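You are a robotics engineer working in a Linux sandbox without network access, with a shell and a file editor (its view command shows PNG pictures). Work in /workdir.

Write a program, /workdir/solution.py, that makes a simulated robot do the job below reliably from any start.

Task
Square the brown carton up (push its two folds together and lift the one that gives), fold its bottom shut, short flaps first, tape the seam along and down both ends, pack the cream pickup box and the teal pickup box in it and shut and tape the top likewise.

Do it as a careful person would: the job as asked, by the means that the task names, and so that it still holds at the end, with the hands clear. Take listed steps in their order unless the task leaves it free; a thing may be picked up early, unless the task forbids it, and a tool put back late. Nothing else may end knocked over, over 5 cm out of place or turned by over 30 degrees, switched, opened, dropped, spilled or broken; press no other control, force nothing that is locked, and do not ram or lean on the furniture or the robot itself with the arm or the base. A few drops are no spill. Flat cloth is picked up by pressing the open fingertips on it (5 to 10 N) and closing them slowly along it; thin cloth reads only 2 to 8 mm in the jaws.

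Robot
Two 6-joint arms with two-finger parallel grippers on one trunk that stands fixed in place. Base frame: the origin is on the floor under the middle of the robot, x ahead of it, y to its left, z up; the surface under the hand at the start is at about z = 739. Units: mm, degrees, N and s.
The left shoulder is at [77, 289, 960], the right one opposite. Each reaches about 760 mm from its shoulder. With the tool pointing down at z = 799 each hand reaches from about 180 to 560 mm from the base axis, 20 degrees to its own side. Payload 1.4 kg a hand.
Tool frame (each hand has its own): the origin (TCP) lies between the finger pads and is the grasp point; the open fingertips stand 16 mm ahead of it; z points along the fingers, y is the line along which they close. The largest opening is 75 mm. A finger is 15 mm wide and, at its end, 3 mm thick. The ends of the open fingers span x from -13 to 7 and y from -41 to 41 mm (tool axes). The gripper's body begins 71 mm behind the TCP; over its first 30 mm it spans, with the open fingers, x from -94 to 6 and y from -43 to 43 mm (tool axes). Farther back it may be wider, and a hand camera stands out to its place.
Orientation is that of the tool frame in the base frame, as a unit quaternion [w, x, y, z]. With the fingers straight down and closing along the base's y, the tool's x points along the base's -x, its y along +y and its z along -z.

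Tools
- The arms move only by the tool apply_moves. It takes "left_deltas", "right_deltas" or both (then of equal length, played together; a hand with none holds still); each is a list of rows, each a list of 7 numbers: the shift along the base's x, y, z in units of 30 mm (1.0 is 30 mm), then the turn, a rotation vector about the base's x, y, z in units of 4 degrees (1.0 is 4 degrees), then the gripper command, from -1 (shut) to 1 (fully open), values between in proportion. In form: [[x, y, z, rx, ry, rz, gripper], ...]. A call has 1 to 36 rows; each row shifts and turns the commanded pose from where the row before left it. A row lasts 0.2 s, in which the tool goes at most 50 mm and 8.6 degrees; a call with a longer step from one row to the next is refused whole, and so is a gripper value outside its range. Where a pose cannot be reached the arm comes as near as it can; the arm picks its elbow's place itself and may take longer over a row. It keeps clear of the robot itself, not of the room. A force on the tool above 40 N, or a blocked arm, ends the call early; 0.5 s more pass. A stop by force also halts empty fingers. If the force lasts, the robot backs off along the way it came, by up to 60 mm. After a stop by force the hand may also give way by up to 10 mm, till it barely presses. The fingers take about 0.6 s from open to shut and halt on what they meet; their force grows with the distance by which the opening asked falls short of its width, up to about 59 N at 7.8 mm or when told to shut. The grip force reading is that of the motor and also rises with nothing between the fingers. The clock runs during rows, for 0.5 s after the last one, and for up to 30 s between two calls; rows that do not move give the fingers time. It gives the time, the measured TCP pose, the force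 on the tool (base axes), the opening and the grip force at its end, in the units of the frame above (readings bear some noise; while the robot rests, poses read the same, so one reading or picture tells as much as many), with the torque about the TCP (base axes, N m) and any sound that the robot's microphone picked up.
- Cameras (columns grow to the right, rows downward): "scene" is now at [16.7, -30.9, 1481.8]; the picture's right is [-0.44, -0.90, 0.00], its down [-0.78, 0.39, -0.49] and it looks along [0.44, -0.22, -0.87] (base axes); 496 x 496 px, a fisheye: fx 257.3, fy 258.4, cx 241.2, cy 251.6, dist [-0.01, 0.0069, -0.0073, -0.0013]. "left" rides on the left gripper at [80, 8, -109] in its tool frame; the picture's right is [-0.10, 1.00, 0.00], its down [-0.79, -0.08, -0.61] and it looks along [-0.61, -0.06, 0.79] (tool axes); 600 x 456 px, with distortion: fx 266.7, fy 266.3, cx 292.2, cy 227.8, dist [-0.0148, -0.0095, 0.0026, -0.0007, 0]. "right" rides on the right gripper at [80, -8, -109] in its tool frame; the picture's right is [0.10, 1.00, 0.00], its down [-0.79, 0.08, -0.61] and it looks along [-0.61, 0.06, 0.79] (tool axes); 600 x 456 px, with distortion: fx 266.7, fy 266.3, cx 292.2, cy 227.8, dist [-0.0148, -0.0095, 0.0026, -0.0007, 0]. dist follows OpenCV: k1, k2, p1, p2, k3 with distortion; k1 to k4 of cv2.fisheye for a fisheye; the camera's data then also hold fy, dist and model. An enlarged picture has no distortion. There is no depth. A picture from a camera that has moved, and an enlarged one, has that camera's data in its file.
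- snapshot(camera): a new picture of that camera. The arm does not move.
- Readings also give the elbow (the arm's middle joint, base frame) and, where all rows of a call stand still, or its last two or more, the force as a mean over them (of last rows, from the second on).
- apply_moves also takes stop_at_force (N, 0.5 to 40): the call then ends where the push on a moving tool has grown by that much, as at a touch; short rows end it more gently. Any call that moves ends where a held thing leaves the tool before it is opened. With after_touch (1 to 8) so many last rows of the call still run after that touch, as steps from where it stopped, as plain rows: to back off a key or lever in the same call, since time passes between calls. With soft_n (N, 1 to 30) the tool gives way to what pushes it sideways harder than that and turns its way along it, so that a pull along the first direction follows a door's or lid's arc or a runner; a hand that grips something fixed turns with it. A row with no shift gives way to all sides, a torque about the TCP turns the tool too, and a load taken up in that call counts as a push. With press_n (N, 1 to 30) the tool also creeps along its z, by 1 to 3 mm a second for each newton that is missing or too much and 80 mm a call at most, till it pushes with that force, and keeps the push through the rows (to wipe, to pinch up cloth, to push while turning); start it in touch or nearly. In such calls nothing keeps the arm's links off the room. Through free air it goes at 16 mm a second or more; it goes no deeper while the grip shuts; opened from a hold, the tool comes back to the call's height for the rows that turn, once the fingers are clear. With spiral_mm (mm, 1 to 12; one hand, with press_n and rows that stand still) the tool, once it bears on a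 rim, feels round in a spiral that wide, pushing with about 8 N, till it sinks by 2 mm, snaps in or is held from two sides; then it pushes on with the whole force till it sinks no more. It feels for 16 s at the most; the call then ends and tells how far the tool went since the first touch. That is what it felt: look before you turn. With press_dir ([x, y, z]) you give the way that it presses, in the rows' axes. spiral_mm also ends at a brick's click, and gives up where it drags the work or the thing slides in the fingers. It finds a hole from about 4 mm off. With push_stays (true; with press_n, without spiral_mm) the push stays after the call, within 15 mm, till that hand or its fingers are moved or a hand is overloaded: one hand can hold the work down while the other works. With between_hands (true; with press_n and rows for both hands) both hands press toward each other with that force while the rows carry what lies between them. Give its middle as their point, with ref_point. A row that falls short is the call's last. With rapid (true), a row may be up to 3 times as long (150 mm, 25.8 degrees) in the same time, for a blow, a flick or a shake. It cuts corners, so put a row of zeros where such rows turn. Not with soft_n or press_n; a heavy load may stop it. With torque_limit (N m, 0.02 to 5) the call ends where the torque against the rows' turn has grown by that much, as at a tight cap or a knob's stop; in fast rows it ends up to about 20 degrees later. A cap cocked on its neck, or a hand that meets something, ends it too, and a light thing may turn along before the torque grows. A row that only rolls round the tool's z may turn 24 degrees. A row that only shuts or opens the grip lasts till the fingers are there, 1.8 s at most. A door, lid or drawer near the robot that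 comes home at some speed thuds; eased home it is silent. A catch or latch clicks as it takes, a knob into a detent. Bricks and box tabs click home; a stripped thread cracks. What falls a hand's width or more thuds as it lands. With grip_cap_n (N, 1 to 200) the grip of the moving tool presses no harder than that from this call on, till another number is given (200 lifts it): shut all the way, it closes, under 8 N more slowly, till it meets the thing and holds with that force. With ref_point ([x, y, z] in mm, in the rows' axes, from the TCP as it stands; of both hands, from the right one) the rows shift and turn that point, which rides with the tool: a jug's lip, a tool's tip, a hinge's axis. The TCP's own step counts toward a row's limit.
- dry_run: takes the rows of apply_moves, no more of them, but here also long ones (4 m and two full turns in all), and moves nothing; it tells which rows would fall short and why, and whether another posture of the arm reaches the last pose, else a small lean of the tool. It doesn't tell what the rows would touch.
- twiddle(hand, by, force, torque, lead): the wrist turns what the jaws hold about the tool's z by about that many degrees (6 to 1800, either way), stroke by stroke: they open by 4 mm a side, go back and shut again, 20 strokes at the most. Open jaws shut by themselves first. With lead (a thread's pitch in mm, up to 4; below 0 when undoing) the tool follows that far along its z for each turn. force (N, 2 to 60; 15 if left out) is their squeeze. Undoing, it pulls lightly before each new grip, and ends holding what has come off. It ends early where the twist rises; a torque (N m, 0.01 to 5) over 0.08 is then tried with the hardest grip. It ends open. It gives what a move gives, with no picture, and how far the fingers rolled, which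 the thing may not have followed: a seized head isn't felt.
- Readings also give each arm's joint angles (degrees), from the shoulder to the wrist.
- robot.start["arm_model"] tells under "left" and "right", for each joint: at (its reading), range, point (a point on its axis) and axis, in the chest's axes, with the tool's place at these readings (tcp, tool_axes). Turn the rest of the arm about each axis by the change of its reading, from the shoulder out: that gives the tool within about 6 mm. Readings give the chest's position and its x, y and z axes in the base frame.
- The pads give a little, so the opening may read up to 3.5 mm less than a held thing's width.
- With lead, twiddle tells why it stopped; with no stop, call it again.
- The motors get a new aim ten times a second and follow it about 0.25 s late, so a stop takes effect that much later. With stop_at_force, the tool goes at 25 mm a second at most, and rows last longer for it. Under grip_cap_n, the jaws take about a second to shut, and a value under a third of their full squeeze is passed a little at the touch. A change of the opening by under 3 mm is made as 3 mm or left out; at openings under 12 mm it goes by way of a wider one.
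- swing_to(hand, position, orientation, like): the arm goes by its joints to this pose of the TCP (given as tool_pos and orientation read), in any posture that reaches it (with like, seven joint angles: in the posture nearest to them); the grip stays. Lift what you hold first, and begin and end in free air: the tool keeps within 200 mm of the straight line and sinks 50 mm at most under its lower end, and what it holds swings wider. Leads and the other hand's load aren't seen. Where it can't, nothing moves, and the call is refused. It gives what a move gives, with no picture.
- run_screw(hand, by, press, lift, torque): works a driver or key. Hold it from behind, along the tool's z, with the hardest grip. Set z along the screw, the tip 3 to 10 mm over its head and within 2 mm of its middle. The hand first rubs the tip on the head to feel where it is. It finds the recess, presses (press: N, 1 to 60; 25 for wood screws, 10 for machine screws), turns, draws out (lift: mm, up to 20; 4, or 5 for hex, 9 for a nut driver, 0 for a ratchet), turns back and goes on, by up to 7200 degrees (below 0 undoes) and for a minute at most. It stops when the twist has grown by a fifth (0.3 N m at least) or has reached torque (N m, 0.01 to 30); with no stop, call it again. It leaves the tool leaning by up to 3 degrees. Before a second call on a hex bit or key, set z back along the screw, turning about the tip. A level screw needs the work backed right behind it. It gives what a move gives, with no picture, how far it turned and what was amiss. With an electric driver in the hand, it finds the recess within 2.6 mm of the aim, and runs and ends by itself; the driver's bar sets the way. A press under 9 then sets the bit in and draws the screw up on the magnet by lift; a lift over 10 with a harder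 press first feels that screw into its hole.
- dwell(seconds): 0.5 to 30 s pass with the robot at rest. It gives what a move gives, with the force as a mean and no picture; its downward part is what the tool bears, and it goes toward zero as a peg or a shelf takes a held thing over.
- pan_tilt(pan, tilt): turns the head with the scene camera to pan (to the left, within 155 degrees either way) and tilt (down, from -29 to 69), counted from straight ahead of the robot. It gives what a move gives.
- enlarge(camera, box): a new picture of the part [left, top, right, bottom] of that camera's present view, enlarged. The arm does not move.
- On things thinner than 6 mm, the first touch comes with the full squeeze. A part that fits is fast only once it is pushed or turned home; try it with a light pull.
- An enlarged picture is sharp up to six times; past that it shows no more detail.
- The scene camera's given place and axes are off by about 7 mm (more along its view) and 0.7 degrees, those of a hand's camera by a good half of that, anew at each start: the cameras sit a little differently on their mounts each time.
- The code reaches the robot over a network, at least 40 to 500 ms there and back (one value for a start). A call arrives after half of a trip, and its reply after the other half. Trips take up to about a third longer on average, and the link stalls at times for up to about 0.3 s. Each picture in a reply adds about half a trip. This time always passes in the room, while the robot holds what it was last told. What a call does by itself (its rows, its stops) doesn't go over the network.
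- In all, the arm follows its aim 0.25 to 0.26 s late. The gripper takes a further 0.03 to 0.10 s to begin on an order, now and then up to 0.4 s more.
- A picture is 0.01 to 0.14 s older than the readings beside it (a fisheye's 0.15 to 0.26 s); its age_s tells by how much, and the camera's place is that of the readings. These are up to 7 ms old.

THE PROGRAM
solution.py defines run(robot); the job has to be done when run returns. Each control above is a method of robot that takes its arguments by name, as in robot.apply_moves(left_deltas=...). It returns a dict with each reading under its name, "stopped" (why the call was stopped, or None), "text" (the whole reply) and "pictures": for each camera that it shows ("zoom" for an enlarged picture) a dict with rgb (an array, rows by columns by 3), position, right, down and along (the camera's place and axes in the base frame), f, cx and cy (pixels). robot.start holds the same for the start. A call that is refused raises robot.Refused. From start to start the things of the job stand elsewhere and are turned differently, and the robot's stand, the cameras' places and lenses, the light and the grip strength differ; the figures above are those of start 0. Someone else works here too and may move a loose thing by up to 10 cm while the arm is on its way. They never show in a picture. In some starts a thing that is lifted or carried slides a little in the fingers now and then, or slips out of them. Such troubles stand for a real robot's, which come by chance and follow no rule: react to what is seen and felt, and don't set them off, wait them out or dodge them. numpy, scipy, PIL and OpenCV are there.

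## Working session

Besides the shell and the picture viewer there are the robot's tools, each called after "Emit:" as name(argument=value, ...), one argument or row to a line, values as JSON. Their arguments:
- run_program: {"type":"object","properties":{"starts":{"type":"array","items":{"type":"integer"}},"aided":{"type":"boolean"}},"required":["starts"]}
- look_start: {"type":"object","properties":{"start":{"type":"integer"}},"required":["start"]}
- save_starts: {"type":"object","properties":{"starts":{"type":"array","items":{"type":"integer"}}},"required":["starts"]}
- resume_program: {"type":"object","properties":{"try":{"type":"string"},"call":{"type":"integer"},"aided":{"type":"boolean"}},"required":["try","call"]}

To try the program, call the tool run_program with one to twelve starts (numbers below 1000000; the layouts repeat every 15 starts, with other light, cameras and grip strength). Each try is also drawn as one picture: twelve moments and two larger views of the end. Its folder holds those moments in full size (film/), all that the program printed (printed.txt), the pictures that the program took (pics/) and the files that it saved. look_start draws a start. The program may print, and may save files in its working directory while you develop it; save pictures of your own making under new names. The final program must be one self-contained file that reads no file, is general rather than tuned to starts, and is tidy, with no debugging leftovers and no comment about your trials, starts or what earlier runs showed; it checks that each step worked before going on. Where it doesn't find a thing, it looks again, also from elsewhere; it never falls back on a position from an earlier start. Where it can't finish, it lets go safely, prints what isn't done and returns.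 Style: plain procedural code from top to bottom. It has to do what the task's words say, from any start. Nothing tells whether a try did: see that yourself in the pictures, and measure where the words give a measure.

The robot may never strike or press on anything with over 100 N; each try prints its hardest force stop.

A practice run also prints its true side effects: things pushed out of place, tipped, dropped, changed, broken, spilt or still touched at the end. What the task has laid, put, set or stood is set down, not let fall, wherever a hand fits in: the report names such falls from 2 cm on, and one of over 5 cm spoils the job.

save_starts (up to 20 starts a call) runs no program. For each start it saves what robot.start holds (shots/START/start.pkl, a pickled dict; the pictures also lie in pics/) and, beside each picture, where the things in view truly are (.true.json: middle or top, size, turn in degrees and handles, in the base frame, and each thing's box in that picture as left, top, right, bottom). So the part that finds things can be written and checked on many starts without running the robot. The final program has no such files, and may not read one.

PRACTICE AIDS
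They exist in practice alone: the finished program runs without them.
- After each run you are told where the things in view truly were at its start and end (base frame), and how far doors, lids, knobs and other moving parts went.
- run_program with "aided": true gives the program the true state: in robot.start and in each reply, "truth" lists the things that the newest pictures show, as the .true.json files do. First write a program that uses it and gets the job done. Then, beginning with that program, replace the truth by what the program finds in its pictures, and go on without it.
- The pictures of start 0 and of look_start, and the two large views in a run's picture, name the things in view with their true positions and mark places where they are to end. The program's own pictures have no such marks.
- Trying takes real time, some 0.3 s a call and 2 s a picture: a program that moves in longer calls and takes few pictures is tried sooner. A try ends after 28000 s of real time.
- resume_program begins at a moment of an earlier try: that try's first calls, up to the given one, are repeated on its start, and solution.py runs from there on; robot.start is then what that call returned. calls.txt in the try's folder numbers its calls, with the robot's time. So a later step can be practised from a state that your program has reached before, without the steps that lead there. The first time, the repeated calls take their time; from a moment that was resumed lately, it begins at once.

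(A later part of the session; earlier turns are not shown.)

```bash
cd /workdir; cat src/a_arm.py
```

```text
"""Erects a flat carton, tapes its bottom, packs two boxes in it and tapes its top.

Units are mm, degrees, N and s. Poses are true poses in the base frame unless they are called readings.
"""
import itertools

import cv2
import numpy as np
from scipy.spatial.transform import Rotation

X, Y, Z = np.eye(3)
HANDS = ("left", "right")
SIDE = {"left": 1, "right": -1}

# Joints: azimuth, shoulder, elbow, wrist pitch, wrist yaw, roll.
LOW = np.array([-140, -88, 16, -88, -88, -118.0])
HIGH = np.array([140, 118, 175, 88, 88, 118.0])
GIVE = np.degrees(1 / np.array([80, 80, 80, 10, 10, 10.0]))   # degrees per N m
STICTION = np.array([0.28, 0.7, 0.55, 0.43, 0.5, 0.38])       # degrees by which a joint trails its command
WRIST = np.array([-44, 0, -166.3])                            # in the tool frame
TCP, TIP = np.array([[0, 0, 0], [-3, 0, 16.0]])
TOE, HEEL = TIP + 10 * X, TIP - 10 * X                        # the tip's corners toward and away from the camera
NO_PUSH = np.zeros(6)
PARK = (12, 5, 88, 70, 0, 0)

world = {}
arms = {}
things = {}


class Failed(Exception):
    """A step could not be done."""


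class Slipped(Failed):
    """A thing has left the fingers."""


# ---------------------------------------------------------------- geometry

def unit(v):
    v = np.asarray(v, float)
    return v / np.linalg.norm(v, axis=-1, keepdims=True)


def norm(v):
    return np.linalg.norm(v, axis=-1)


def sin(a):
    return np.sin(np.radians(a))


def cos(a):
    return np.cos(np.radians(a))


def wrap(a, period=360):
    return (a + period / 2) % period - period / 2


def heading(a):
    return np.array([cos(a), sin(a), 0.0])


def azimuth(v):
    return float(np.degrees(np.arctan2(v[1], v[0])))


def turn(vector):
    return Rotation.from_rotvec(np.radians(vector)).as_matrix()


def turn_of(matrix):
    return np.degrees(Rotation.from_matrix(matrix).as_rotvec())


def frame(z, x):
    """Tool axes with the fingers along z and the camera toward x."""
    z = unit(z)
    x = unit(x - z * (x @ z))
    return np.column_stack([x, np.cross(z, x), z])


def leaning(toward, tilt):
    """Tool axes with the fingers tilted from straight down toward a level direction, the camera underneath."""
    return frame(toward * sin(tilt) - Z * cos(tilt), -toward * cos(tilt) - Z * sin(tilt))


# ---------------------------------------------------------------- the arms' model

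def forward(hand, q):
    """The tool's position and axes, and a point and the axis of each joint."""
    base = world["chest"] + [60, 300 * SIDE[hand], 0]
    out, across = heading(q[0]), heading(q[0] + 90)
    bend, pitch = q[1] + q[2], q[1] + q[2] + q[3] - 90
    shoulder = base + 20 * out
    elbow = shoulder + 264 * (out * sin(q[1]) + Z * cos(q[1]))
    forearm = elbow + out * (245 * sin(bend) - 60 * cos(bend)) + Z * (245 * cos(bend) + 60 * sin(bend))
    ahead, up = out * cos(pitch) - Z * sin(pitch), out * sin(pitch) + Z * cos(pitch)
    wrist = forearm + 74 * ahead
    z, side = ahead * cos(q[4]) + across * sin(q[4]), across * cos(q[4]) - ahead * sin(q[4])
    axes = np.column_stack([side * sin(q[5]) - up * cos(q[5]), side * cos(q[5]) + up * sin(q[5]), z])
    return (wrist - axes @ WRIST, axes, np.array([base, shoulder, elbow, forearm, wrist, wrist]),
            np.array([Z, across, across, across, up, z]))


def inverse(hand, p, axes):
    """The joint angles for a pose, and how far they are from their limits (below 0: out of reach)."""
    wrist = p + axes @ WRIST - world["chest"] - [60, 300 * SIDE[hand], 0]
    az = azimuth(wrist)
    local = turn(-az * Z) @ axes
    yaw = np.degrees(np.arcsin(np.clip(local[1, 2], -1, 1)))
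    pitch = np.degrees(np.arctan2(-local[2, 2], local[0, 2]))
    x = (turn(pitch * Y) @ turn(yaw * Z)).T @ local[:, 0]
    r, height = np.hypot(wrist[0], wrist[1]) - 20 - 74 * cos(pitch), wrist[2] + 74 * sin(pitch)
    upper, lower = 264, np.hypot(245, 60)
    d = np.clip(np.hypot(r, height), 30, upper + lower - 1)
    shoulder = np.degrees(np.arctan2(r, height) - np.arccos((upper ** 2 + d * d - lower ** 2) / (2 * upper * d)))
    elbow = 180 + np.degrees(np.arctan2(60, 245) - np.arccos((upper ** 2 + lower ** 2 - d * d) / (2 * upper * lower)))
    q = np.array([az, shoulder, elbow, wrap(pitch + 90 - shoulder - elbow), yaw, np.degrees(np.arctan2(x[1], -x[2]))])
    beyond = np.hypot(r, height) - d
    return q, -beyond if beyond > 0 else min((q - LOW).min(), (HIGH - q).min())


def from_shoulder(hand, place):
    return np.array([place[0] - 60, place[1] - 300 * SIDE[hand], 0])


def torques(hand, q, push):
    """The joint torques that the arm's weight puts on it, and those that a push and the load in the hand call for."""
    p, axes, points, pins = forward(hand, q)
    masses = [((points[1] + points[2]) / 2, 12, 1), ((points[2] + points[3]) / 2, 9, 2), (points[4], 4, 3),
              (p + axes @ [-44, 0, -130], 3.5, 4), (p + axes @ [-35, 0, -80], 6, 5)]
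    levers = np.cross(pins, Z)
    own = sum(((at - points) * levers).sum(1) * weight * (np.arange(6) <= link) for at, weight, link in masses)
    weight, at = arms[hand]["load"]
    asked = np.cross(pins, p - points) @ push[:3] + pins @ push[3:] - ((p + axes @ at - points) * levers).sum(1) * weight
    return own / 1000, asked / 1000


def flex(torque):
    """How far the links lie past their motors under these torques."""
    return 0.07 * GIVE * torque + 0.17 * np.tanh(torque / 0.15)


def reading(hand):
    w, x, y, z = world["reply"][hand + "_orientation"]
    return np.array(world["reply"][hand + "_tool_pos"], float), Rotation.from_quat([x, y, z, w]).as_matrix()


def gap(hand):
    return world["reply"][hand + "_finger_gap"]


def strain(hand):
    """The torques that the soft joints bear, told from how far they stand off their commands."""
    arm = arms[hand]
    return (inverse(hand, *arm["command"])[0] - inverse(hand, *reading(hand))[0] - arm["lag"]) / GIVE


def where(hand, at=None):
    """The tool's true pose, or the true place of a point of it."""
    q = inverse(hand, *reading(hand))[0]
    p, axes = forward(hand, q + arms[hand]["offset"] + flex(torques(hand, q, NO_PUSH)[0] - strain(hand)))[:2]
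    p = p + arms[hand]["stand"]
    return (p, axes) if at is None else p + axes @ at


def pushing(hand, at=TIP):
    """The force with which a point of the tool presses on something."""
    q = inverse(hand, *reading(hand))[0]
    p, axes, points, pins = forward(hand, q)
    trust = GIVE / STICTION
    levers = np.cross(pins, p + axes @ at - points) / 1000
    return np.linalg.lstsq(levers * trust[:, None], (strain(hand) - torques(hand, q, NO_PUSH)[1]) * trust, rcond=None)[0]


# ---------------------------------------------------------------- moving

def aim(place, axes, opening=None, force=(0, 0, 0), at=TIP):
    """A waypoint: the tool's point `at` is at `place` and presses with `force`; the jaws stand `opening` apart."""
    lever = axes @ at
    return np.asarray(place, float) - lever, axes, opening, np.r_[force, np.cross(lever, force)]


def shifted(hand, shift=(0, 0, 0), opening=None):
    """A waypoint without a push, beside the last one."""
    p, axes = arms[hand]["goal"][:2]
    return p + shift, axes, opening, NO_PUSH


def margin(hand, waypoints):
    return min(inverse(hand, *w[:2])[1] for w in waypoints)


def command_for(hand, p, axes, push):
    """The command that brings the tool truly to a pose, allowing for offsets, softness and friction."""
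    arm = arms[hand]
    q = inverse(hand, p - arm["stand"], axes)[0]
    own, asked = torques(hand, q, push)
    motor = q - arm["offset"] - flex(own - asked)
    arm["lag"] = np.clip(arm["lag"] + 2 * (motor - arm["motor"]), -STICTION, STICTION)
    arm["motor"] = motor
    return forward(hand, np.clip(motor + GIVE * asked + arm["lag"], LOW + 1, HIGH - 1))[:2]


def send(rows, **options):
    """Plays rows of apply_moves. Returns whether all of them ran."""
    for first in range(0, len(next(iter(rows.values()))), 36):
        part = {hand: np.array(rows[hand][first:first + 36]) for hand in rows}
        reply = world["reply"] = world["robot"].apply_moves(**{hand + "_deltas": part[hand].tolist() for hand in part}, **options)
        cut = bool(reply["stopped"]) or "out of reach" in reply["text"] or "would meet" in reply["text"]
        for hand in part:
            p, axes = arms[hand]["command"]
            for row in part[hand]:
                p, axes = p + row[:3] * 30, turn(row[3:6] * 4) @ axes
            arms[hand]["command"] = p, axes
            if cut:
                take_stock(hand, NO_PUSH if reply["stopped"] else arms[hand]["goal"][3])
        if cut:
            return False
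    return True


def take_stock(hand, push=NO_PUSH):
    """Starts the bookkeeping of a hand afresh from its readings."""
    arm, q = arms[hand], inverse(hand, *reading(hand))[0]
    arm.update(command=forward(hand, q + GIVE * torques(hand, q, push)[1])[:2], lag=np.zeros(6), motor=q)
    arm["goal"] = (*where(hand), arm["goal"][2], push)


def move(left=None, right=None, speed=150, rate=36, **options):
    """Takes the hands through waypoints in step."""
    paths = {hand: path if isinstance(path, list) else [path] for hand, path in zip(HANDS, (left, right)) if path}
    last = {hand: arms[hand]["command"] for hand in paths}
    rows = {hand: [] for hand in paths}
    for i in range(max(len(path) for path in paths.values())):
        legs = {}
        for hand, path in paths.items():
            a, b = arms[hand]["goal"], path[min(i, len(path) - 1)]
            b = arms[hand]["goal"] = (b[0], b[1], a[2] if b[2] is None else b[2], b[3])
            legs[hand] = a, b, turn_of(b[1] @ a[1].T)
        count = max(1 + int(5 * max(norm(b[0] - a[0]) / speed, norm(twist) / rate, norm(b[3][:3] - a[3][:3]) / 16))
                    for a, b, twist in legs.values())
        for s in np.arange(1, count + 1) / count:
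            steps = {}
            for hand, (a, b, twist) in legs.items():
                p, axes = command_for(hand, a[0] + s * (b[0] - a[0]), turn(s * twist) @ a[1], a[3] + s * (b[3] - a[3]))
                steps[hand] = np.r_[(p - last[hand][0]) / 30, turn_of(axes @ last[hand][1].T) / 4]
                last[hand] = p, axes
            parts = max(1 + int(max(norm(step[:3]) / 1.6, norm(step[3:]) / 2.1)) for step in steps.values())
            for hand, step in steps.items():
                rows[hand] += [np.r_[step / parts, np.clip(legs[hand][1][2] / 37.5 - 1, -1, 1)]] * parts
    return send(rows, **options)


def move_both(pairs, **how):
    return move([pair[0] for pair in pairs], [pair[1] for pair in pairs], **how)


def by_joints(hand, waypoint):
    """Waypoints that lead from the last one to this one with all joints turning evenly."""
    a, b = inverse(hand, *arms[hand]["goal"][:2])[0], inverse(hand, *waypoint[:2])[0]
    return [(*forward(hand, a + (b - a) * s)[:2], waypoint[2], NO_PUSH) for s in (0.2, 0.4, 0.6, 0.8)] + [waypoint]


def posture(hand, q, opening=0):
    """The waypoint at the left arm's joint angles q, mirrored for the right arm."""
    side = SIDE[hand]
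    return (*forward(hand, np.array(q, float) * [side, 1, 1, 1, side, side])[:2], opening, NO_PUSH)


def fly(**goals):
    """Takes hands through free air to their goals, and there corrects the bookkeeping of their commands."""
    move(**{hand: by_joints(hand, goal) for hand, goal in goals.items()}, speed=220, rate=42)
    for hand, goal in goals.items():
        arm = arms[hand]
        (p, axes), (due, due_axes) = reading(hand), forward(hand, arm["motor"])[:2]
        if norm(p - due) > 4 or norm(turn_of(axes @ due_axes.T)) > 1.2:
            arm["command"] = arm["command"][0] + p - due, axes @ due_axes.T @ arm["command"][1]


def park(*hands):
    fly(**{hand: posture(hand, PARK, None) for hand in hands})


def wait(seconds):
    world["reply"] = world["robot"].dwell(seconds=seconds)


def set_up(robot):
    world.update({"robot": robot, "reply": robot.start, "chest": np.array(robot.start["chest position"], float), "taped ends": 0})
    for hand in HANDS:
        arms[hand] = {"offset": np.zeros(6), "mount": np.zeros(6), "stand": np.zeros(3), "load": (0, TIP),
                      "goal": (None, None, gap(hand))}
        take_stock(hand)
```

```bash
cd /workdir; cat src/g_fold.py
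```

```text
# ---------------------------------------------------------------- turning the standing carton and folding its flaps
# The left hand works on the flaps at the positive end and side of the carton's axes, the right hand on the others.

FOR_TAPING = 60, 34    # the y and the yaw at which both arms reach all along the seam


def carton_axes(values):
    return heading(values[3]), heading(values[3] + 90)


def see_flaps(expected, doubtful):
    """Measures the standing carton and the angles of its upper flaps, trying every angle for the doubtful ones."""
    values = np.r_[things["carton"][:5], expected, things["carton"][9:]]
    values, _, pic = sight(standing_carton, values, [5, 5, 0, 3, 2] + [5] * 4 + [1] * 4)

    def support(option):
        evidence, count = ratings(standing_carton, option, np.zeros((1, len(option))), [pic], 3)
        return evidence[0] - 0.25 * count

    for i in doubtful:
        values = max((np.r_[values[:i], angle, values[i + 1:]] for angle in range(-30, 112, 2)), key=support)
    things["carton"] = values
    return measure("carton", standing_carton, [2, 2, 0, 1, 1] + [2] * 8)[5:9]


def on_end_walls(line, out=0, squeeze=0, back=0):
    """The outsides of both hands' fingertips where a line meets the end walls, or drawn back along the fingers.

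    A line is x, y, z, yaw and how far the hands are turned about it.
    """
    along, across = carton_axes(line)
    grip = []
    for inward, toward in ((-along, -Y), (along, heading(45 + line[3] / 2))):
        axes = turn(line[4] * along) @ frame(leaning(toward, 52)[:, 2], across)
        grip.append(aim(line[:3] - inward * (LENGTH / 2 + BOARD + 2 + out) - axes[:, 2] * back, axes, 0, inward * squeeze))
    return grip


def carry_by_end_walls(model, lines, squeeze):
    """Takes the carton between the fingertips on the first line and leaves it on the last. Returns whether it was there to take."""
    fly(**dict(zip(HANDS, on_end_walls(lines[0] * [1, 1, 1, 1, 0], 25, back=100))))
    if carton_moved(model):
        return False
    move_both([on_end_walls(lines[0], 15)])
    move_both([on_end_walls(lines[0], 0, force) for force in (2, 5, squeeze)], speed=40)
    move_both([on_end_walls(line, 0, squeeze) for line in lines], speed=50)
    move_both([on_end_walls(lines[-1]), on_end_walls(lines[-1], 20), on_end_walls(lines[-1] * [1, 1, 1, 1, 0], 30, back=100)], speed=100)
    park(*HANDS)
    return True


def turn_carton(y, yaw):
    """Moves the standing carton between the fingertips to y in the middle of the table, and turns it."""
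    for attempt in range(6):
        start = things["carton"][:4]
        goal = np.array([min(world["middle"], 390), y, start[2], yaw + np.clip(yaw - start[3], -5, 5)])
        if norm(goal[:2] - start[:2]) < 18 + 2 * attempt and abs(yaw - start[3]) < 4 + attempt:
            return
        lines = [np.r_[start + s * (goal - start), 0] + [0, 0, 15 if 0 < s < 1 else 10, 0, 0] for s in np.linspace(0, 1, 7)]
        if carry_by_end_walls(standing_carton, lines, 9):
            things["carton"] = np.r_[goal, things["carton"][4:]]
            measure("carton", standing_carton, [6, 6, 0, 4, 1] + [2] * 8)
    raise Failed("the carton could not be turned")


def on_short_flap(hand, values, inward_by, up, push=0, tilt=35):
    """The fingertips at a place counted from a short flap's hinge."""
    out, aside = SIDE[hand] * np.array(carton_axes(values))
    spot = values[:3] + out * (LENGTH / 2 - inward_by) + aside * 12 + Z * (SHORT_HINGE + up)
    return aim(spot, leaning(-out, tilt), 0, -unit(out * up + Z * inward_by) * push)


def fold_short_flaps():
    """Bends both short flaps far down, so that they spring back to about level. Packed boxes stop the left one early."""
    arc = [(8, 55, 4), (38, 50, 4), (55, 30, 4), (61, 0, 4), (53, -28, 4), (41, -45, 4, 22), (25, -52, 4, 15), (9, -55, 4, 8)]
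    packed = world["taped ends"] > 0
    arcs, due = {"left": arc[:5] + arc[4:5] * 3 if packed else arc, "right": arc}, np.array([62 if packed else 96, 96])
    for attempt in range(4):
        turn_carton(0, 90)
        values = things["carton"]
        fly(**{hand: on_short_flap(hand, values, -30, 110) for hand in HANDS})
        if carton_moved(standing_carton):
            continue
        move(**{hand: on_short_flap(hand, values, -30, 55) for hand in HANDS})
        move(**{hand: [on_short_flap(hand, values, *step) for step in arcs[hand]] for hand in HANDS}, speed=60)
        wait(0.5 + 2 * attempt)
        move(**{hand: [on_short_flap(hand, values, *step[:2], 0, *step[3:]) for step in arcs[hand][:1:-1] + [(30, 70), (-30, 120)]]
                for hand in HANDS}, speed=60)
        park(*HANDS)
        if (see_flaps([*due, *values[7:9]], (5, 6))[:2] > 1.3 * due - 39).all():
            return
    raise Failed("the short flaps would not stay folded")


def long_hinge(hand, values):
    """The middle of the hinge of a hand's long flap, and the way from there to the seam."""
    inward = -SIDE[hand] * heading(values[3] + 90)
    return values[:3] - inward * (WIDTH + BOARD) / 2 + Z * LONG_HINGE, inward


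def on_long_flap(hand, values, angle, push=0, radius=55):
    """The fingertips on the outside of a long flap that stands at an angle."""
    hinge, inward = long_hinge(hand, values)
    way, face = Z * cos(angle) + inward * sin(angle), inward * cos(angle) - Z * sin(angle)
    axes = leaning(turn((-10, -40)[HANDS.index(hand)] * Z) @ inward, np.interp(angle, [-30, 0, 20, 60], [55, 70, 70, 42]))
    slope = np.interp(angle, [6, 45, 85], [0, 40, 85])
    return aim(hinge + way * radius - face * 5, axes, 0, (inward * cos(slope) - Z * sin(slope)) * push)


def bend_long_flaps(hands, values, last):
    """Pushes long flaps over step by step, steering the slippery fingertips back to their place on them."""
    slips = dict.fromkeys(hands, 0)
    for step in range(0, last + 1, 6):
        goals, radii = {}, {}
        for hand in hands:
            rest = values[7 + HANDS.index(hand)]
            angle = max(step, rest + min(step, 22))
            radii[hand] = np.interp(angle, [20, 60], [55, 48])
            goals[hand] = on_long_flap(hand, values, angle, np.interp(angle - rest, [-2, 6, 40], [0, 3.5, 8.5]), radii[hand] - slips[hand])
        move(**goals, speed=60)
        for hand in hands:
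            radius = norm(where(hand, TIP) - long_hinge(hand, values)[0])
            slips[hand] = np.clip(slips[hand] + 0.9 * (radius - radii[hand]), -20, 20)
            if not 18 < radius < 72:
                return


def leave_long_flaps(hands, values):
    """Eases the fingertips off the long flaps and lifts them clear."""
    paths = {}
    for hand in hands:
        hinge, inward = long_hinge(hand, values)
        tip = where(hand, TIP) - hinge
        angle = np.degrees(np.arctan2(tip @ inward, tip[2]))
        paths[hand] = [on_long_flap(hand, values, angle - 15, 0, norm(tip)), on_long_flap(hand, values, 15, 0, 95),
                       on_long_flap(hand, values, -25, 0, 105)]
    move(**paths, speed=50)


def trap_short_flap(values):
    """Holds the left short flap down on the boxes, and creases the right long flap over its edge."""
    along, across = carton_axes(values)

    def on_boxes(up, push=0):
        return aim(on_table(values) + along * 42 + across * 21 + Z * (42 + up), leaning(along, 0), 0, -Z * push)

    fly(left=on_boxes(160), right=on_long_flap("right", values, -30, 0, 100))
    if carton_moved(standing_carton):
        return
    move(left=[on_boxes(*step) for step in ((90,), (60, 2), (20, 4), (0, 6), (0, 14))], speed=60)
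    move(right=[on_long_flap("right", values, -35, 0, 60), on_long_flap("right", values, -15)])
    bend_long_flaps(["right"], values, 72)
    wait(8)
    leave_long_flaps(["right"], values)
    move(left=[on_boxes(0), on_boxes(160)], speed=80)
    park(*HANDS)
    see_flaps([87, 93, values[7], 40], (5, 8))


def fold_long_flaps():
    """Creases both long flaps at once, so that they stay about half shut."""
    for _ in range(7):
        turn_carton(*FOR_TAPING)
        values = things["carton"]
        if values[7:9].min() > 35:
            return
        if values[5] < 80 and world["taped ends"]:
            trap_short_flap(values)
            continue
        fly(**{hand: on_long_flap(hand, values, -30, 0, 100) for hand in HANDS})
        if carton_moved(standing_carton):
            continue
        move(**{hand: [on_long_flap(hand, values, -35, 0, 60), on_long_flap(hand, values, -15)] for hand in HANDS})
        bend_long_flaps(HANDS, values, 84)
        wait(12)
        leave_long_flaps(HANDS, values)
        park(*HANDS)
        see_flaps([92, 92, 46, 46], (7, 8))
    raise Failed("the long flaps would not stay folded")
```

```bash
cd /workdir; cat src/h_tape.py src/i_pack.py
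```

```text
# ---------------------------------------------------------------- taping

# Steps of the gun's roller: along the seam, above it, the handle's lean, the push along the seam, the push downward.
UP_THE_NEAR_END = [(-134, -54, 0), (-116, -54, 0, 2), (-116, -54, 0, 6.5), (-116, -25, 0, 6), (-116, -15, 0, 2.5), (-116, -5, 0, 1.5),
                   (-100, 16, 0), (-85, 16, 0), (-85, 13, 0, 0, 9), (-55, 12, 5, 0, 9)]
ALONG_THE_SEAM = [(0, 11, 20, 0, 9), (88, 10, 40, 0, 8), (90, 13, 42)]
DOWN_THE_FAR_END = [(135, 11, 48), (130, -32, 50), (116, -32, 50, -2), (116, -32, 50, -6.5), (116, -62, 50, -6.5), (116, -66, 46, -3)]
CUTTING_OFF = [(122, -68, 33, -3), (140, -66, 33), (155, 50, 30)]


def seam_middle(values):
    return values[:3] + Z * (LONG_HINGE + BOARD)


def on_seam(values, along_by, past, up, push=0):
    """The right fingers with their slanted backs across the seam and their tips past it."""
    along, across = carton_axes(values)
    spot = seam_middle(values) + along * along_by + across * past + Z * up
    return aim(spot, frame(leaning(heading(116 + min(0, past) / 8), 39)[:, 2], Z), 0, -Z * push, HEEL)


def hold_shut():
    """Presses both long flaps flat with the right hand, and leaves it there."""
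    values = things["carton"]
    fly(right=on_seam(values, 10, -30, 80))
    move(right=on_seam(values, 10, 42, 70))
    move(right=[on_seam(values, 10, *step) for step in ((42, 45, 2), (34, 30, 6), (26, 15, 9), (22, 2, 12), (22, 0, 17))], speed=30)


def in_hand(values):
    """The gun's place and axes in the tool frame, for its shift and its turn between the fingers."""
    p, axes = gun_grasp(np.array([0, 0, -GUN_HEIGHT, 0]))[:2]
    held = turn(values[3] * Y) @ axes.T
    return values[:3] - held @ p, held


def roller_in_hand():
    place, axes = in_hand(things["held gun"])
    return place + axes @ ROLLER


def held_gun(values):
    return placed(placed(GUN, *in_hand(values)), *where("left"))


def rolling(values, along_by, up, lean, forth=0, down=0, aside=0):
    """The gun's roller at a place counted from the seam's middle, with the handle leaning forward."""
    along, across = carton_axes(values)
    axes = turn(lean * across) @ np.column_stack([-Z, -along, across]) @ in_hand(things["held gun"])[1].T
    return aim(seam_middle(values) + along * along_by + Z * up + across * aside, axes, 0, along * forth - Z * down, roller_in_hand())


def see_gun():
    """Measures how the gun sits in the fingers."""
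    if gap("left") < 12:
        raise Slipped("the tape gun slipped out of the fingers")
    pics = [hand_corrected(look_from("left"), arms["left"]), look(held_gun(things["held gun"])[:, 0].mean(0), 150)]
    starts = [things["held gun"] + [slide, 0, 0, 0] for slide in (0, 15, 30)]
    things["held gun"], _ = max((refine(held_gun, start, [6, 2, 5, 4], pics) for start in starts), key=lambda fit: fit[1])
    place, axes = in_hand(things["held gun"])
    arms["left"]["load"] = GUN_WEIGHT, place + axes @ GUN_MASS_AT


def take_gun():
    take("gun", lying_gun, "left", gun_grasp, 52, (17, 26), 200)
    arms["left"]["load"], things["held gun"] = gun_load(gun_grasp), np.zeros(4)
    move(left=shifted("left", Z * 170), speed=80)
    fly(left=rolling(things["carton"], 20, 10, 15, aside=200))


def put_gun_down():
    fly(left=raised(gun_grasp(things["gun"]), 170))
    see_gun()
    place, axes = in_hand(things["held gun"])
    let_go("left", aim(things["gun"][:3] + Z * GUN_HEIGHT, turn(things["gun"][3] * Z) @ axes.T, at=place), 52)


def lay_tape():
    """Rolls one strip up the near end, along the seam and down the far end, while the right hand steadies the carton."""
    values = things["carton"]
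    move(left=[rolling(values, -40, 45, 12, aside=130), rolling(values, -105, 35, 5, aside=45), rolling(values, -132, 20, 0, aside=20)])
    see_gun()
    move(left=[rolling(values, *step) for step in UP_THE_NEAR_END], speed=40)
    move(right=[on_seam(values, 10, 22, 15), on_seam(values, 0, -120, 30)], speed=80)
    move(left=[rolling(values, *step) for step in ALONG_THE_SEAM], speed=40)
    see_gun()
    move(right=[on_seam(values, -45, 22, 30), on_seam(values, -45, 22, 0), on_seam(values, -45, 22, 0, 17)], speed=80)
    move(left=[rolling(values, *step) for step in DOWN_THE_FAR_END], speed=40)
    move(left=[rolling(values, *step) for step in CUTTING_OFF], speed=40)
    move(right=[on_seam(values, -45, 22, 0), on_seam(values, -45, 22, 60)], speed=80)


def tape_seen(pic, spots):
    """Whether both halves of the strip are there at all these spots of its middle line: they are more orange than the card."""
    across, pic = carton_axes(things["carton"])[1], {**pic, "rgb": cv2.blur(np.float32(pic["rgb"]), (3, 3))}
    shades = colours(pic, np.array(spots)[:, None] + np.outer(np.r_[-54:-36:2, -17:-8, 9:18, 38:56:2], across)) @ [1, 0, -1]
    right_card, right, left, left_card = np.median(shades.reshape(-1, 4, 9), 2).T
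    print((right - right_card).round(2).tolist(), (left - left_card).round(2).tolist())
    return min((right - right_card).min(), (left - left_card).min()) > 0.05


def seam_taped():
    """Looks at the seam and the near end from the head, and at the far end from the left hand."""
    park(*HANDS)
    see_flaps([93, 93, 90, 90], ())
    values = things["carton"]
    middle, along = seam_middle(values), heading(values[3])
    near, far = ([middle + side * along * (LENGTH / 2 + BOARD) - Z * down for down in (18, 46)] for side in (-1, 1))
    if not tape_seen(look(middle, 150), near + [middle + along * by for by in range(-90, 91, 15)]):
        return False
    fly(left=aim(middle + along * 160, leaning(-Y, 54), 0))
    found = tape_seen(hand_corrected(look_from("left"), arms["left"]), far)
    park("left")
    return found


def shut_and_tape():
    """Folds the long flaps down over the short ones and tapes them."""
    for _ in range(4):
        fold_long_flaps()
        hold_shut()
        if see_flaps([93, 93, 88, 85], ())[2:].min() > 72:
            take_gun()
            lay_tape()
            park("right")
            put_gun_down()
        else:
            move(right=shifted("right", Z * 80))
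        if seam_taped():
            world["taped ends"] += 1
            return
    raise Failed("the seam could not be taped")


# ---------------------------------------------------------------- turning the carton over and packing it

def tipping(values, lying, place):
    """The lines through the carton, a little behind its centre of weight, as it is tipped forward by a quarter turn."""
    half, to_flaps, to_bottom = WIDTH / 2 + BOARD, LONG_HINGE + FLAP, LONG_HINGE + BOARD / 2
    behind, ahead, height = (22, to_bottom + 22, half) if lying else (12, half + 12, to_flaps - 8)
    yaw = values[3] + 180 * lying
    start, lines = on_table(values) + heading(yaw + 90) * behind, []
    for s in np.linspace(0, 1, 10):
        up = height * cos(90 * s) + ahead * sin(90 * s) + (7 if 0 < s < 1 else -2 * s)
        lines.append(np.r_[start + s * (place - start) + Z * up, yaw + s * (90 - yaw), 88 * s - 48])
    return lines


def turn_over():
    """Turns the carton onto its taped bottom by two quarter turns."""
    turn_carton(0, 90)
    place, quarters = on_table([min(world["middle"], 380), 0]), 0
    stages = [(standing_carton, np.r_[place + Z * (LONG_HINGE + FLAP), 90, 90, open_flaps()[::-1]]),
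              (lying_carton, np.r_[place, -90, 90]),
              (standing_carton, np.r_[place + Z * (LONG_HINGE + BOARD / 2), 90, 90, open_flaps()])]
    for _ in range(7):
        if carry_by_end_walls(stages[quarters][0], tipping(things["carton"], quarters, place), 12):
            quarters = recognise(stages)
        if quarters == 2:
            return
    raise Failed("the carton could not be turned over")


def packing(values, box, side, roll, aside, up=0):
    """The held box in or over one side of the carton, rolled so that the hand leans away from that side's wall.

    The boxes go toward the left hand's end, which leaves the other short flap room to be creased.
    """
    along, across = carton_axes(values)
    floor = on_table(values) + along * 22 + Z * 2 * BOARD
    height = (box[6] - 3) * cos(roll) + box[5] / 2 * sin(roll) + up
    return aim(floor + side * across * aside + Z * height, turn(side * roll * along) @ leaning(along, PACKING_TILT), at=TCP)


def box_packed(name, side):
    """Looks into the carton from the right hand."""
    values, box = things["carton"], things[name]
    along, across = carton_axes(values)
    pic = hand_corrected(look_from("right"), arms["right"])
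    pic["arms"] += list(standing_carton(values))
    expected = np.r_[on_table(values) + along * 22 + side * across * 34 + Z * 2 * BOARD, values[3], box[4:]]
    found, share = refine(pickup_box, expected, [8, 8, 1, 6, 0, 0, 0], [pic])
    print("packed", expected, found, share)
    return share > 0.25


def pack(name, side, roll, aside):
    """Sets a box down on the carton's bottom."""
    for _ in range(4):
        take(name, pickup_box, "right", lambda values: box_grasp(values, PACKING_TILT), 75, (44, 58), BOX_SQUEEZE)
        arms["right"]["load"] = BOX_WEIGHT, TCP
        values, box = measure("carton", standing_carton, [3, 3, 0, 1, 1] + [2] * 4 + [0] * 4), things[name]
        move(right=[shifted("right", Z * 190), packing(values, box, side, 0, 8, 175)], speed=120)
        if gap("right") < 25:
            continue
        way_in = [packing(values, box, side, roll * s, aside * t, up) for s, t, up in ((0, 0.3, 150), (0.6, 0.5, 85), (1, 0.9, 30), (1, 1, 0))]
        move(right=way_in, speed=50)
        arms["right"]["load"] = 0, TCP
        move(right=[shifted("right")] * 2 + [shifted("right", opening=box[5] + 7)] * 4)
        move(right=way_in[::-1], speed=60, grip_cap_n=200)
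        if box_packed(name, side):
            move(right=shifted("right", Z * 25))
            park("right")
            return
        raise Failed("the %s could not be packed" % name)
```

```bash
cd /workdir; cat src/d_see.py src/e_take.py
```

```text
# ---------------------------------------------------------------- the things

TABLE = 739                                        # roughly; it is measured in the survey
LENGTH, WIDTH, BOARD, FLAP = 200, 140, 3.5, 71     # the carton, measured inside
LONG_HINGE, SHORT_HINGE = 45.5, 41.5               # from the middle of the walls
BOXES, BOX_WEIGHT, BOX_SQUEEZE, PACKING_TILT = ("cream box", "teal box"), 1.2, 12, 12


def carton_blocks(middle, axes, corner, flaps):
    """The carton's walls and flaps. The flaps' angles run short, short, long, long, first at the upper end."""
    blocks, sides = [], (heading(corner), X)
    for i, (kind, sign) in enumerate(itertools.product((0, 1), (1, -1))):
        along, hinge, span = sides[kind], (SHORT_HINGE, LONG_HINGE)[kind], (WIDTH, LENGTH)[kind]
        out = np.cross(along, Z) * sign * (1, -1)[kind]
        wall = sides[1 - kind] * sign * (LENGTH, WIDTH)[kind] / 2 + out * BOARD / 2
        blocks.append([wall, along * span / 2, Z * hinge, out * BOARD / 2])
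        for up, angle in ((Z, flaps[i]), (-Z, flaps[4 + i])):
            way, face = up * cos(angle) - out * sin(angle), out * cos(angle) + up * sin(angle)
            blocks.append([wall + up * hinge + way * FLAP / 2, along * (span / 2 - 3), way * FLAP / 2, face * BOARD / 2])
    return placed(np.array(blocks), middle, axes)


def lying_carton(values):
    """x, y, z: the table under the middle of the lower wall; yaw; the walls' angle."""
    axes = turn(values[3] * Z) @ turn(90 * X)
    middle = values[:3] + axes @ (Y * BOARD + heading(values[4]) * WIDTH / 2)
    return carton_blocks(middle, axes, values[4], open_flaps())


def open_flaps():
    """The flaps' angles before the end that is next has been folded."""
    return np.repeat([0, 90 * world["taped ends"]], 4)


def standing_carton(values):
    """x, y, z: the middle of the walls; yaw; the walls' angle; the eight flaps' angles."""
    return carton_blocks(values[:3], turn(values[3] * Z), values[4], values[5:])


def pickup_box(values):
    """x, y, z: under its middle; yaw; length, width, height."""
    return block(values[:3] + Z * values[6] / 2, turn(values[3] * Z), values[4:])[None]


def leaflet(values):
    """x, y, z: the middle of its front's lower edge; yaw; how far it leans back."""
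    axes = turn(values[3] * Z) @ turn(values[4] * Y)
    return block(values[:3] + axes[:, 2] * 152, axes, (1, 423, 304))[None]


def ring(middle, radius, count):
    return [block(middle + radius * heading(a), turn(a * Z), (0.4, 6.3 * radius / count, 0.4)) for a in np.arange(count) * 360 / count]


# The gun's frame lies in the middle of its handle: x toward the roller, y toward the roll, z up as it lies on its side.
ROLLER, HUB, GUN_HEIGHT, GUN_WEIGHT, GUN_MASS_AT = np.array([233, -33, 0]), np.array([127, 27, 0]), 29, 5.1, np.array([100, 15, -3])
GUN = np.array([block([1.5, 0, 0], np.eye(3), (129, 22, 30)), *ring(HUB + 25 * Z, 37, 12), *ring(HUB + 25 * Z, 53.5, 16),
                *ring(ROLLER + 24 * Z, 11, 8)])


def placed(blocks, middle, axes):
    return blocks @ axes.T + np.outer([1, 0, 0, 0], middle)


def lying_gun(values):
    """x, y, z: the table under the middle of its handle; yaw."""
    return placed(GUN, values[:3] + Z * GUN_HEIGHT, turn(values[3] * Z))


def arm_blocks():
    """Rough blocks round the arms, for telling what they hide."""
    blocks = []
    for hand in HANDS:
        p, axes = where(hand)
        parts = [block([-44, 0, -86], np.eye(3), (100, 90, 36)), block([-44, 0, -150], np.eye(3), (64, 64, 100))]
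        parts += [block([x, side * (gap(hand) + y) / 2, z], np.eye(3), (length, y, 42))
                  for side in (-1, 1) for x, y, z, length in ((-14, 12, -5, 42), (-35, 26, -47, 76))]
        blocks += list(placed(np.array(parts), p, axes))
        joints = forward(hand, inverse(hand, p, axes)[0])[2]
        blocks += [block((a + b) / 2, frame(b - a, unit([1, 2, 3])), (70, 70, norm(b - a) + 50)) for a, b in zip(joints[1:3], joints[2:4])]
    return blocks


# ---------------------------------------------------------------- finding them

def on_table(place):
    """The point of the table's top under a place."""
    return np.array([place[0], place[1], world["table"] @ [place[0], place[1], 1]])


def colours(pic, points):
    return np.log(sample(pic["rgb"], project(pic, points)) + 15.0)


def right_way_round(values, pic):
    """The flat carton as given or turned end for end, whichever has its slits where the picture is dark."""
    def lightness(option):
        along, across = heading(option[3]), heading(option[3] + 90)
        slits = [sheet(option[:3] + along * 30 + across * side * 52 + Z * 10, along, across * side, 21, 55) for side in (-1, 1)]
        return sum(profile.min() - np.median(profile) for profile in (colours(pic, slit).mean((0, 2)) for slit in slits))

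    return min(values, np.r_[values[:3] + WIDTH * heading(values[3]), wrap(values[3] + 180), values[4:]], key=lightness)


def box_colour(values, pic):
    along, across = heading(values[3]), heading(values[3] + 90)
    top = np.median(colours(pic, sheet(values[:3] - along * 42 - across * 20 + Z * values[6], along, across, 84, 40)), (0, 1))
    round_it = np.median(colours(pic, values[:3] + np.array([[85 * heading(a) for a in range(0, 360, 5)]])), (0, 1))
    red, _, blue = top - round_it
    return "teal box" if blue - red > 0.55 and red < 0 else "cream box" if blue > 0.12 and red > -0.05 else None


def find_boxes(pic, level):
    for _ in range(8):
        box = search(pickup_box, np.array([440, -170, level, 0, 96, 52, 34.5]), 260, range(-90, 90, 6), [pic], 5)
        box, share = refine(pickup_box, box, [4, 4, 0, 3, 2, 1, 1], [pic], (5, 2, 0))
        if share > 0.35 and box_colour(box, pic):
            things.setdefault(box_colour(box, pic), box)
        if all(name in things for name in BOXES):
            return
        pic = without(pic, pickup_box(box))
    raise Failed("the two pickup boxes were not found")


def survey(views):
    """Finds the leaflet, the flat carton, the tape gun and the two boxes, and from them the table's top."""
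    things.clear()
    stand = search(leaflet, np.array([620, 50, TABLE, 0, 30]), 220, range(-24, 25, 4), [from_above([850, 50, TABLE], 520)], 8)
    stand = things["leaflet"] = refine(leaflet, stand, [10, 10, 10, 3, 2], views[:2] + views[12:18])[0]
    pic = without(from_above([420, 60, TABLE], 400), leaflet(stand))
    flat = search(lying_carton, np.array([400, 100, TABLE, 0, 2]), 240, range(-180, 180, 4), [pic], 8)
    flat = right_way_round(refine(lying_carton, flat, [6, 6, 6, 3, 0], [pic])[0], pic)
    flat = things["carton"] = refine(lying_carton, flat, [6, 5, 8, 2, 0], views)[0]
    pic = without(from_above([420, 400, flat[2]], 360), leaflet(stand), lying_carton(flat))
    gun = search(lying_gun, np.array([380, 430, flat[2], 0]), 240, range(-180, 180, 4), [pic], 8)
    things["gun"], share = refine(lying_gun, gun, [6, 6, 0, 3], [pic])
    if share < 0.35:
        raise Failed("the tape gun was not found")
    find_boxes(without(from_above([440, -170, flat[2]], 340), leaflet(stand), lying_carton(flat)), flat[2])
    for name, model in (("gun", lying_gun), *zip(BOXES, [pickup_box] * 2)):
        closer, share = refine(model, things[name], [3, 3, 4, 1, 1, 1, 0.5][:len(things[name])], views, (5, 2, 0))
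        if share > 0.3:
            things[name] = closer
    feet = np.array([values[:3] for values in things.values() if abs(values[2] - flat[2]) < 9])
    world["table"] = np.linalg.lstsq(np.r_[feet * [1, 1, 0] + Z, [120 * X, 120 * Y]], np.r_[feet[:, 2], 0, 0], rcond=None)[0]
    world["middle"] = np.clip(stand[0] + stand[1] * np.tan(np.radians(stand[3])) - 190, 350, 410)


def sight(model, values, spread, hand=None, known=()):
    """Fits a model to a new picture, both where it is expected and wherever it may have been moved to."""
    points = corners(model(values))
    middle = points.mean(0)
    pic = from_above(middle, norm(points - middle).max() + 90, hand)
    stayed, share = refine(model, values, spread, [pic])
    moved = search(model, stayed, 130, values[3] + np.arange(-45, 46, 5), [without(pic, *known)])
    if norm(moved[:2] - stayed[:2]) > 6 or abs(moved[3] - stayed[3]) > 4:
        moved, better = refine(model, np.r_[moved[:4], values[4:]], spread, [pic])
        if better > 1.15 * share:
            return moved, better, pic
    return stayed, share, pic


def measure(name, model, spread, hand=None):
    """Brings a thing's values up to date. If it is not seen, the free hands make way and the head looks again."""
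    for _ in range(3):
        known = [pickup_box(things[box]) for box in BOXES if box != name and name in BOXES]
        values, share, pic = sight(model, things[name], spread, hand, known)
        if share > (0.22 if name == "carton" else 0.3):
            seen = BOXES[box_colour(values, pic) == BOXES[1]] if name in BOXES else name
            things[seen] = values
            if seen == name:
                return values
        park(*[h for h in HANDS if not arms[h]["goal"][3].any() and not arms[h]["load"][0]])
        hand = None
    raise Failed("the %s was lost from sight" % name)


def recognise(options):
    """Measures the carton as that one of several (model, values) which a new picture bears out best. Returns its index."""
    park(*HANDS)
    pic = from_above(on_table(things["carton"]) + Z * 70, 330)
    fits = []
    for model, values in options:
        found = search(model, values, 160, values[3] + np.arange(-36, 37, 6), [pic])
        fits.append(refine(model, found, ([6, 6, 0, 3, 6] + [6] * 8)[:len(values)], [pic]))
    best = int(np.argmax([share for _, share in fits]))
    things["carton"] = fits[best][0]
    measure("carton", options[best][0], ([3, 3, 0, 1, 2] + [4] * 8)[:len(things["carton"])])
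    return best


def carton_moved(model):
    """Looks whether the carton is still where the hands are about to take it."""
    before = things["carton"]
    return norm(measure("carton", model, ([3, 3, 0, 1, 1] + [1] * 8)[:len(before)])[:4] - before[:4]) > 8


# ---------------------------------------------------------------- taking and putting down the boxes and the gun

def raised(waypoint, height, opening=None):
    return waypoint[0] + Z * height, waypoint[1], opening, NO_PUSH


def take(name, model, hand, grasp, opening, widths, squeeze):
    """Grips a thing on the table at grasp(its values), after a last look from close by."""
    for _ in range(6):
        before = things[name]
        fly(**{hand: raised(grasp(before), 85, opening)})
        values = measure(name, model, [5, 5, 1.5, 3, 0, 0, 0][:len(before)], hand)
        if norm(where(hand)[0] - raised(grasp(values), 85)[0]) > 20 or abs(values[3] - before[3]) > 8:
            continue
        move(**{hand: raised(grasp(values), 45)})
        move(**{hand: grasp(values)}, speed=70)
        if where(hand)[0][2] < grasp(values)[0][2] + 5:
            move(**{hand: [shifted(hand, opening=0)] * 8}, grip_cap_n=squeeze)
            if widths[0] < gap(hand) < widths[1]:
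                return
        move(**{hand: [shifted(hand, opening=opening)] * 3 + [raised(grasp(values), 85)]})
    raise Failed("the %s could not be gripped" % name)


def let_go(hand, place, opening):
    """Lowers what a hand holds till it stands, and draws the open hand up."""
    move(**{hand: raised(place, 12)}, speed=90)
    move(**{hand: raised(place, 0)}, speed=30)
    arms[hand]["load"] = 0, TCP
    move(**{hand: [raised(place, -1)] * 2 + [raised(place, -1, opening)] * 4})
    move(**{hand: raised(place, 85)}, grip_cap_n=200)


def shift_thing(name, model, hand, grasp, goal, load, opening, widths, squeeze):
    """Carries a thing to another place on the table and sees that it is there."""
    for _ in range(3):
        take(name, model, hand, grasp, opening, widths, squeeze)
        arms[hand]["load"] = load
        height = 15 if name == "gun" else 45
        move(**{hand: [shifted(hand, Z * height), raised(grasp(goal), height)]}, speed=90)
        let_go(hand, grasp(goal), opening)
        things[name] = goal
        values = measure(name, model, [5, 5, 0, 4, 0, 0, 0][:len(goal)], hand)
        if norm(corners(model(values)).mean(0) - corners(model(goal)).mean(0)) < 20 and abs(values[3] - goal[3]) < 10:
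            return
    raise Failed("the %s could not be put in its place" % name)


def box_grasp(values, tilt=0):
    """Across the box, with the camera toward the end that suits the right arm."""
    radial = azimuth(from_shoulder("right", values))
    return aim(values[:3] + Z * (values[6] - 3), leaning(heading(radial + wrap(values[3] - radial, 180)), tilt), at=TCP)


def shift_box(name, goal):
    tilt = max(range(0, 41, 8), key=lambda t: min(20, margin("right", [raised(box_grasp(things[name], t), h) for h in (0, 85)])))
    shift_thing(name, pickup_box, "right", lambda values: box_grasp(values, tilt), goal, (BOX_WEIGHT, TCP), 75, (44, 58), BOX_SQUEEZE)


def gun_grasp(values, backward=True):
    """On the handle, close to the roll; for taping, the camera is toward the roll."""
    along = heading(values[3])
    return aim(values[:3] + along * 48 + Z * (GUN_HEIGHT - 8), leaning(-along, -15), at=TCP) if backward else \
        aim(values[:3] + along * 35 + Z * (GUN_HEIGHT - 8), leaning(along, 28), at=TCP)


def gun_load(grasp):
    p, axes = grasp(np.zeros(4))[:2]
    return GUN_WEIGHT, axes.T @ (GUN_MASS_AT + Z * GUN_HEIGHT - p)


def shift_gun(goal):
    def grasp(values):
        return gun_grasp(values, backward)

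    backward = min(margin("left", [raised(gun_grasp(values), h) for h in (0, 85)]) for values in (things["gun"], goal)) > 5
    shift_thing("gun", lying_gun, "left", grasp, goal, gun_load(grasp), 52, (17, 26), 200)


# ---------------------------------------------------------------- making room

def bare_table(pic, own):
    """The part of a picture that shows bare table, going by the colour round the part `own`."""
    mix = np.array([[0.1, 0.1, 0.1], [1, -1, 0], [0, 1, -1]]).T
    fine, coarse = (np.log(rgb + 15.0) @ mix for rgb in (cv2.GaussianBlur(pic["rgb"], (0, 0), 1.2), cv2.medianBlur(pic["rgb"], 25)))
    usual = np.median(coarse[(cv2.dilate(own.astype(np.uint8), np.ones((41, 41))) > 0) & ~own], 0)
    return (norm(fine - coarse) < 0.08) & (norm(coarse - usual) < 0.16) | own


def free_place(name, model, needed, elbow_room, suits):
    """The nearest place for a thing that is bare, outside the needed areas and suits; where it lies, if that will do."""
    values = things[name]
    foot, middle = corners(model(values)) * [1, 1, 0] + Z * values[2], values[:3]
    pic = from_above(middle, 340)
    taken = np.any([outline(pic, area * [1, 1, 0] + Z * values[2], 0) for area in needed], 0)
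    if suits(values) and not (taken & outline(pic, foot, 0)).any():
        return values
    covered = ~bare_table(pic, outline(pic, np.r_[corners(model(values)), foot], 12))
    shifts = sheet(np.array([340, 340, 0]), -Y * 340 / 56, -X * 340 / 56, 112, 112)
    options = []
    for twist in range(-90, 91, 10):
        shape = outline(pic, (foot - middle) @ turn(twist * Z).T + middle, 10)
        overlap = sum(cv2.filter2D(np.float32(mask), -1, np.float32(part))[::5, ::5]
                      for mask, part in ((taken, shape), (covered, shape | outline(pic, middle[None], elbow_room))))
        costs = norm(shifts) + abs(twist) + 2 * overlap
        options += [(cost, *shift, twist) for cost, shift in zip(costs[costs < 1000], shifts[costs < 1000])]
    for _, *shift, twist in sorted(options):
        goal = np.r_[on_table(middle + shift), values[3] + twist, values[4:]]
        if suits(goal):
            return goal
    raise Failed("there is no room to put the %s aside" % name)


def flat_middle(values):
    return values[:3] + heading(values[3]) * WIDTH / 2


def next_slide(values):
    """The flat carton's values along its next slide toward the place for squaring, and the line across which it is held."""
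    rest = wrap(-90 - values[3])
    lines = [line for line in (0, 180, 90, -90) if abs(wrap(line - rest)) < 56]
    twist, line = max(((np.clip(rest, -48 - wrap(line - rest), 48 - wrap(line - rest)), line) for line in lines),
                      key=lambda option: option[0] * rest)
    way = (on_table([world["middle"], -22]) - flat_middle(values)) * (1 if twist == rest else 0.5)
    return [np.r_[flat_middle(values) + s * way - heading(values[3] + s * twist) * WIDTH / 2, values[3] + s * twist, values[4]]
            for s in np.linspace(0, 1, 7)], line


def slide_grip(values, line, out=0, up=0, squeeze=0, down=0):
    """Both hands' fingertips at opposite edges of the flat carton."""
    across, half = heading(values[3] + line), (LENGTH + WIDTH) / 2 if line % 180 == 0 else LONG_HINGE + FLAP
    grip = []
    for hand, side in SIDE.items():
        edge = flat_middle(values) - side * across * half
        if side * cos(line) < -0.5:
            edge = edge + WIDTH * (heading(values[3]) * (cos(values[4]) - 1) + Z * max(0, sin(values[4] - 6)))
        away = from_shoulder(hand, edge)
        axes = frame(leaning(unit(away), np.interp(norm(away), [370, 560], [10, 50]))[:, 2], side * (Y - across))
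        grip.append(aim(edge - side * across * out + Z * up, axes, 0, side * across * squeeze - Z * down, HEEL))
    return grip


def make_room():
    """Moves the gun and the boxes out of the carton's way, and turns the gun so that it can be taken for taping."""
    needed, values = [corners(block([world["middle"], 43, 0], np.eye(3), (240, 514, 1))[None])], things["carton"]
    for _ in range(4):
        path, line = next_slide(values)
        needed += [corners(block(flat_middle(step), turn(step[3] * Z), (360, 253, 1))[None]) for step in path]
        needed += [corners(block(tip[0], np.eye(3), (50, 50, 1))[None]) for step in path[::6] for tip in slide_grip(step, line, 20)]
        values = path[-1]
    world["gun's place"] = things["gun"]
    goal = free_place("gun", lying_gun, needed, 85, lambda v: margin("left", [raised(gun_grasp(v), h) for h in (0, 150)]) > 8)
    if goal is not things["gun"]:
        shift_gun(goal)
        park("left")
    for name in sorted(BOXES, key=lambda box: things[box][1]):
        goal = free_place(name, pickup_box, needed, 52, lambda v: v[0] > 235 and 180 < norm(from_shoulder("right", v)) < 470)
        if goal is not things[name]:
            shift_box(name, goal)
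            park("right")


def off_middle(values):
    """How far the lying carton is from the place for squaring; up to 1 will do."""
    return max(abs(wrap(values[3] + 90)) / 7, norm(flat_middle(values)[:2] - [world["middle"], -15]) / 22)


def slide_carton():
    """Slides the flat carton between the fingertips to the middle, with its folds to the left and right."""
    for _ in range(7):
        values = measure("carton", lying_carton, [8, 8, 0, 4, 0])
        if off_middle(values) < 1:
            return
        path, line = next_slide(values)
        fly(**dict(zip(HANDS, slide_grip(values, line, 18, 75))))
        if carton_moved(lying_carton):
            continue
        move_both([slide_grip(values, line, 18, 15)])
        move_both([slide_grip(values, line, 18, 0, 0, 3), slide_grip(values, line, 0, 0, 3, 3), slide_grip(values, line, 0, 0, 7, 3)], speed=40)
        move_both([slide_grip(step, line, 0, 0, 7, 1.5) for step in path], speed=80)
        move_both([slide_grip(path[-1], line, 0, 0, 2, 1), slide_grip(path[-1], line, 15, 5), slide_grip(path[-1], line, 18, 75)], speed=100)
        things["carton"] = path[-1]
    raise Failed("the flat carton could not be slid to the middle")
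```

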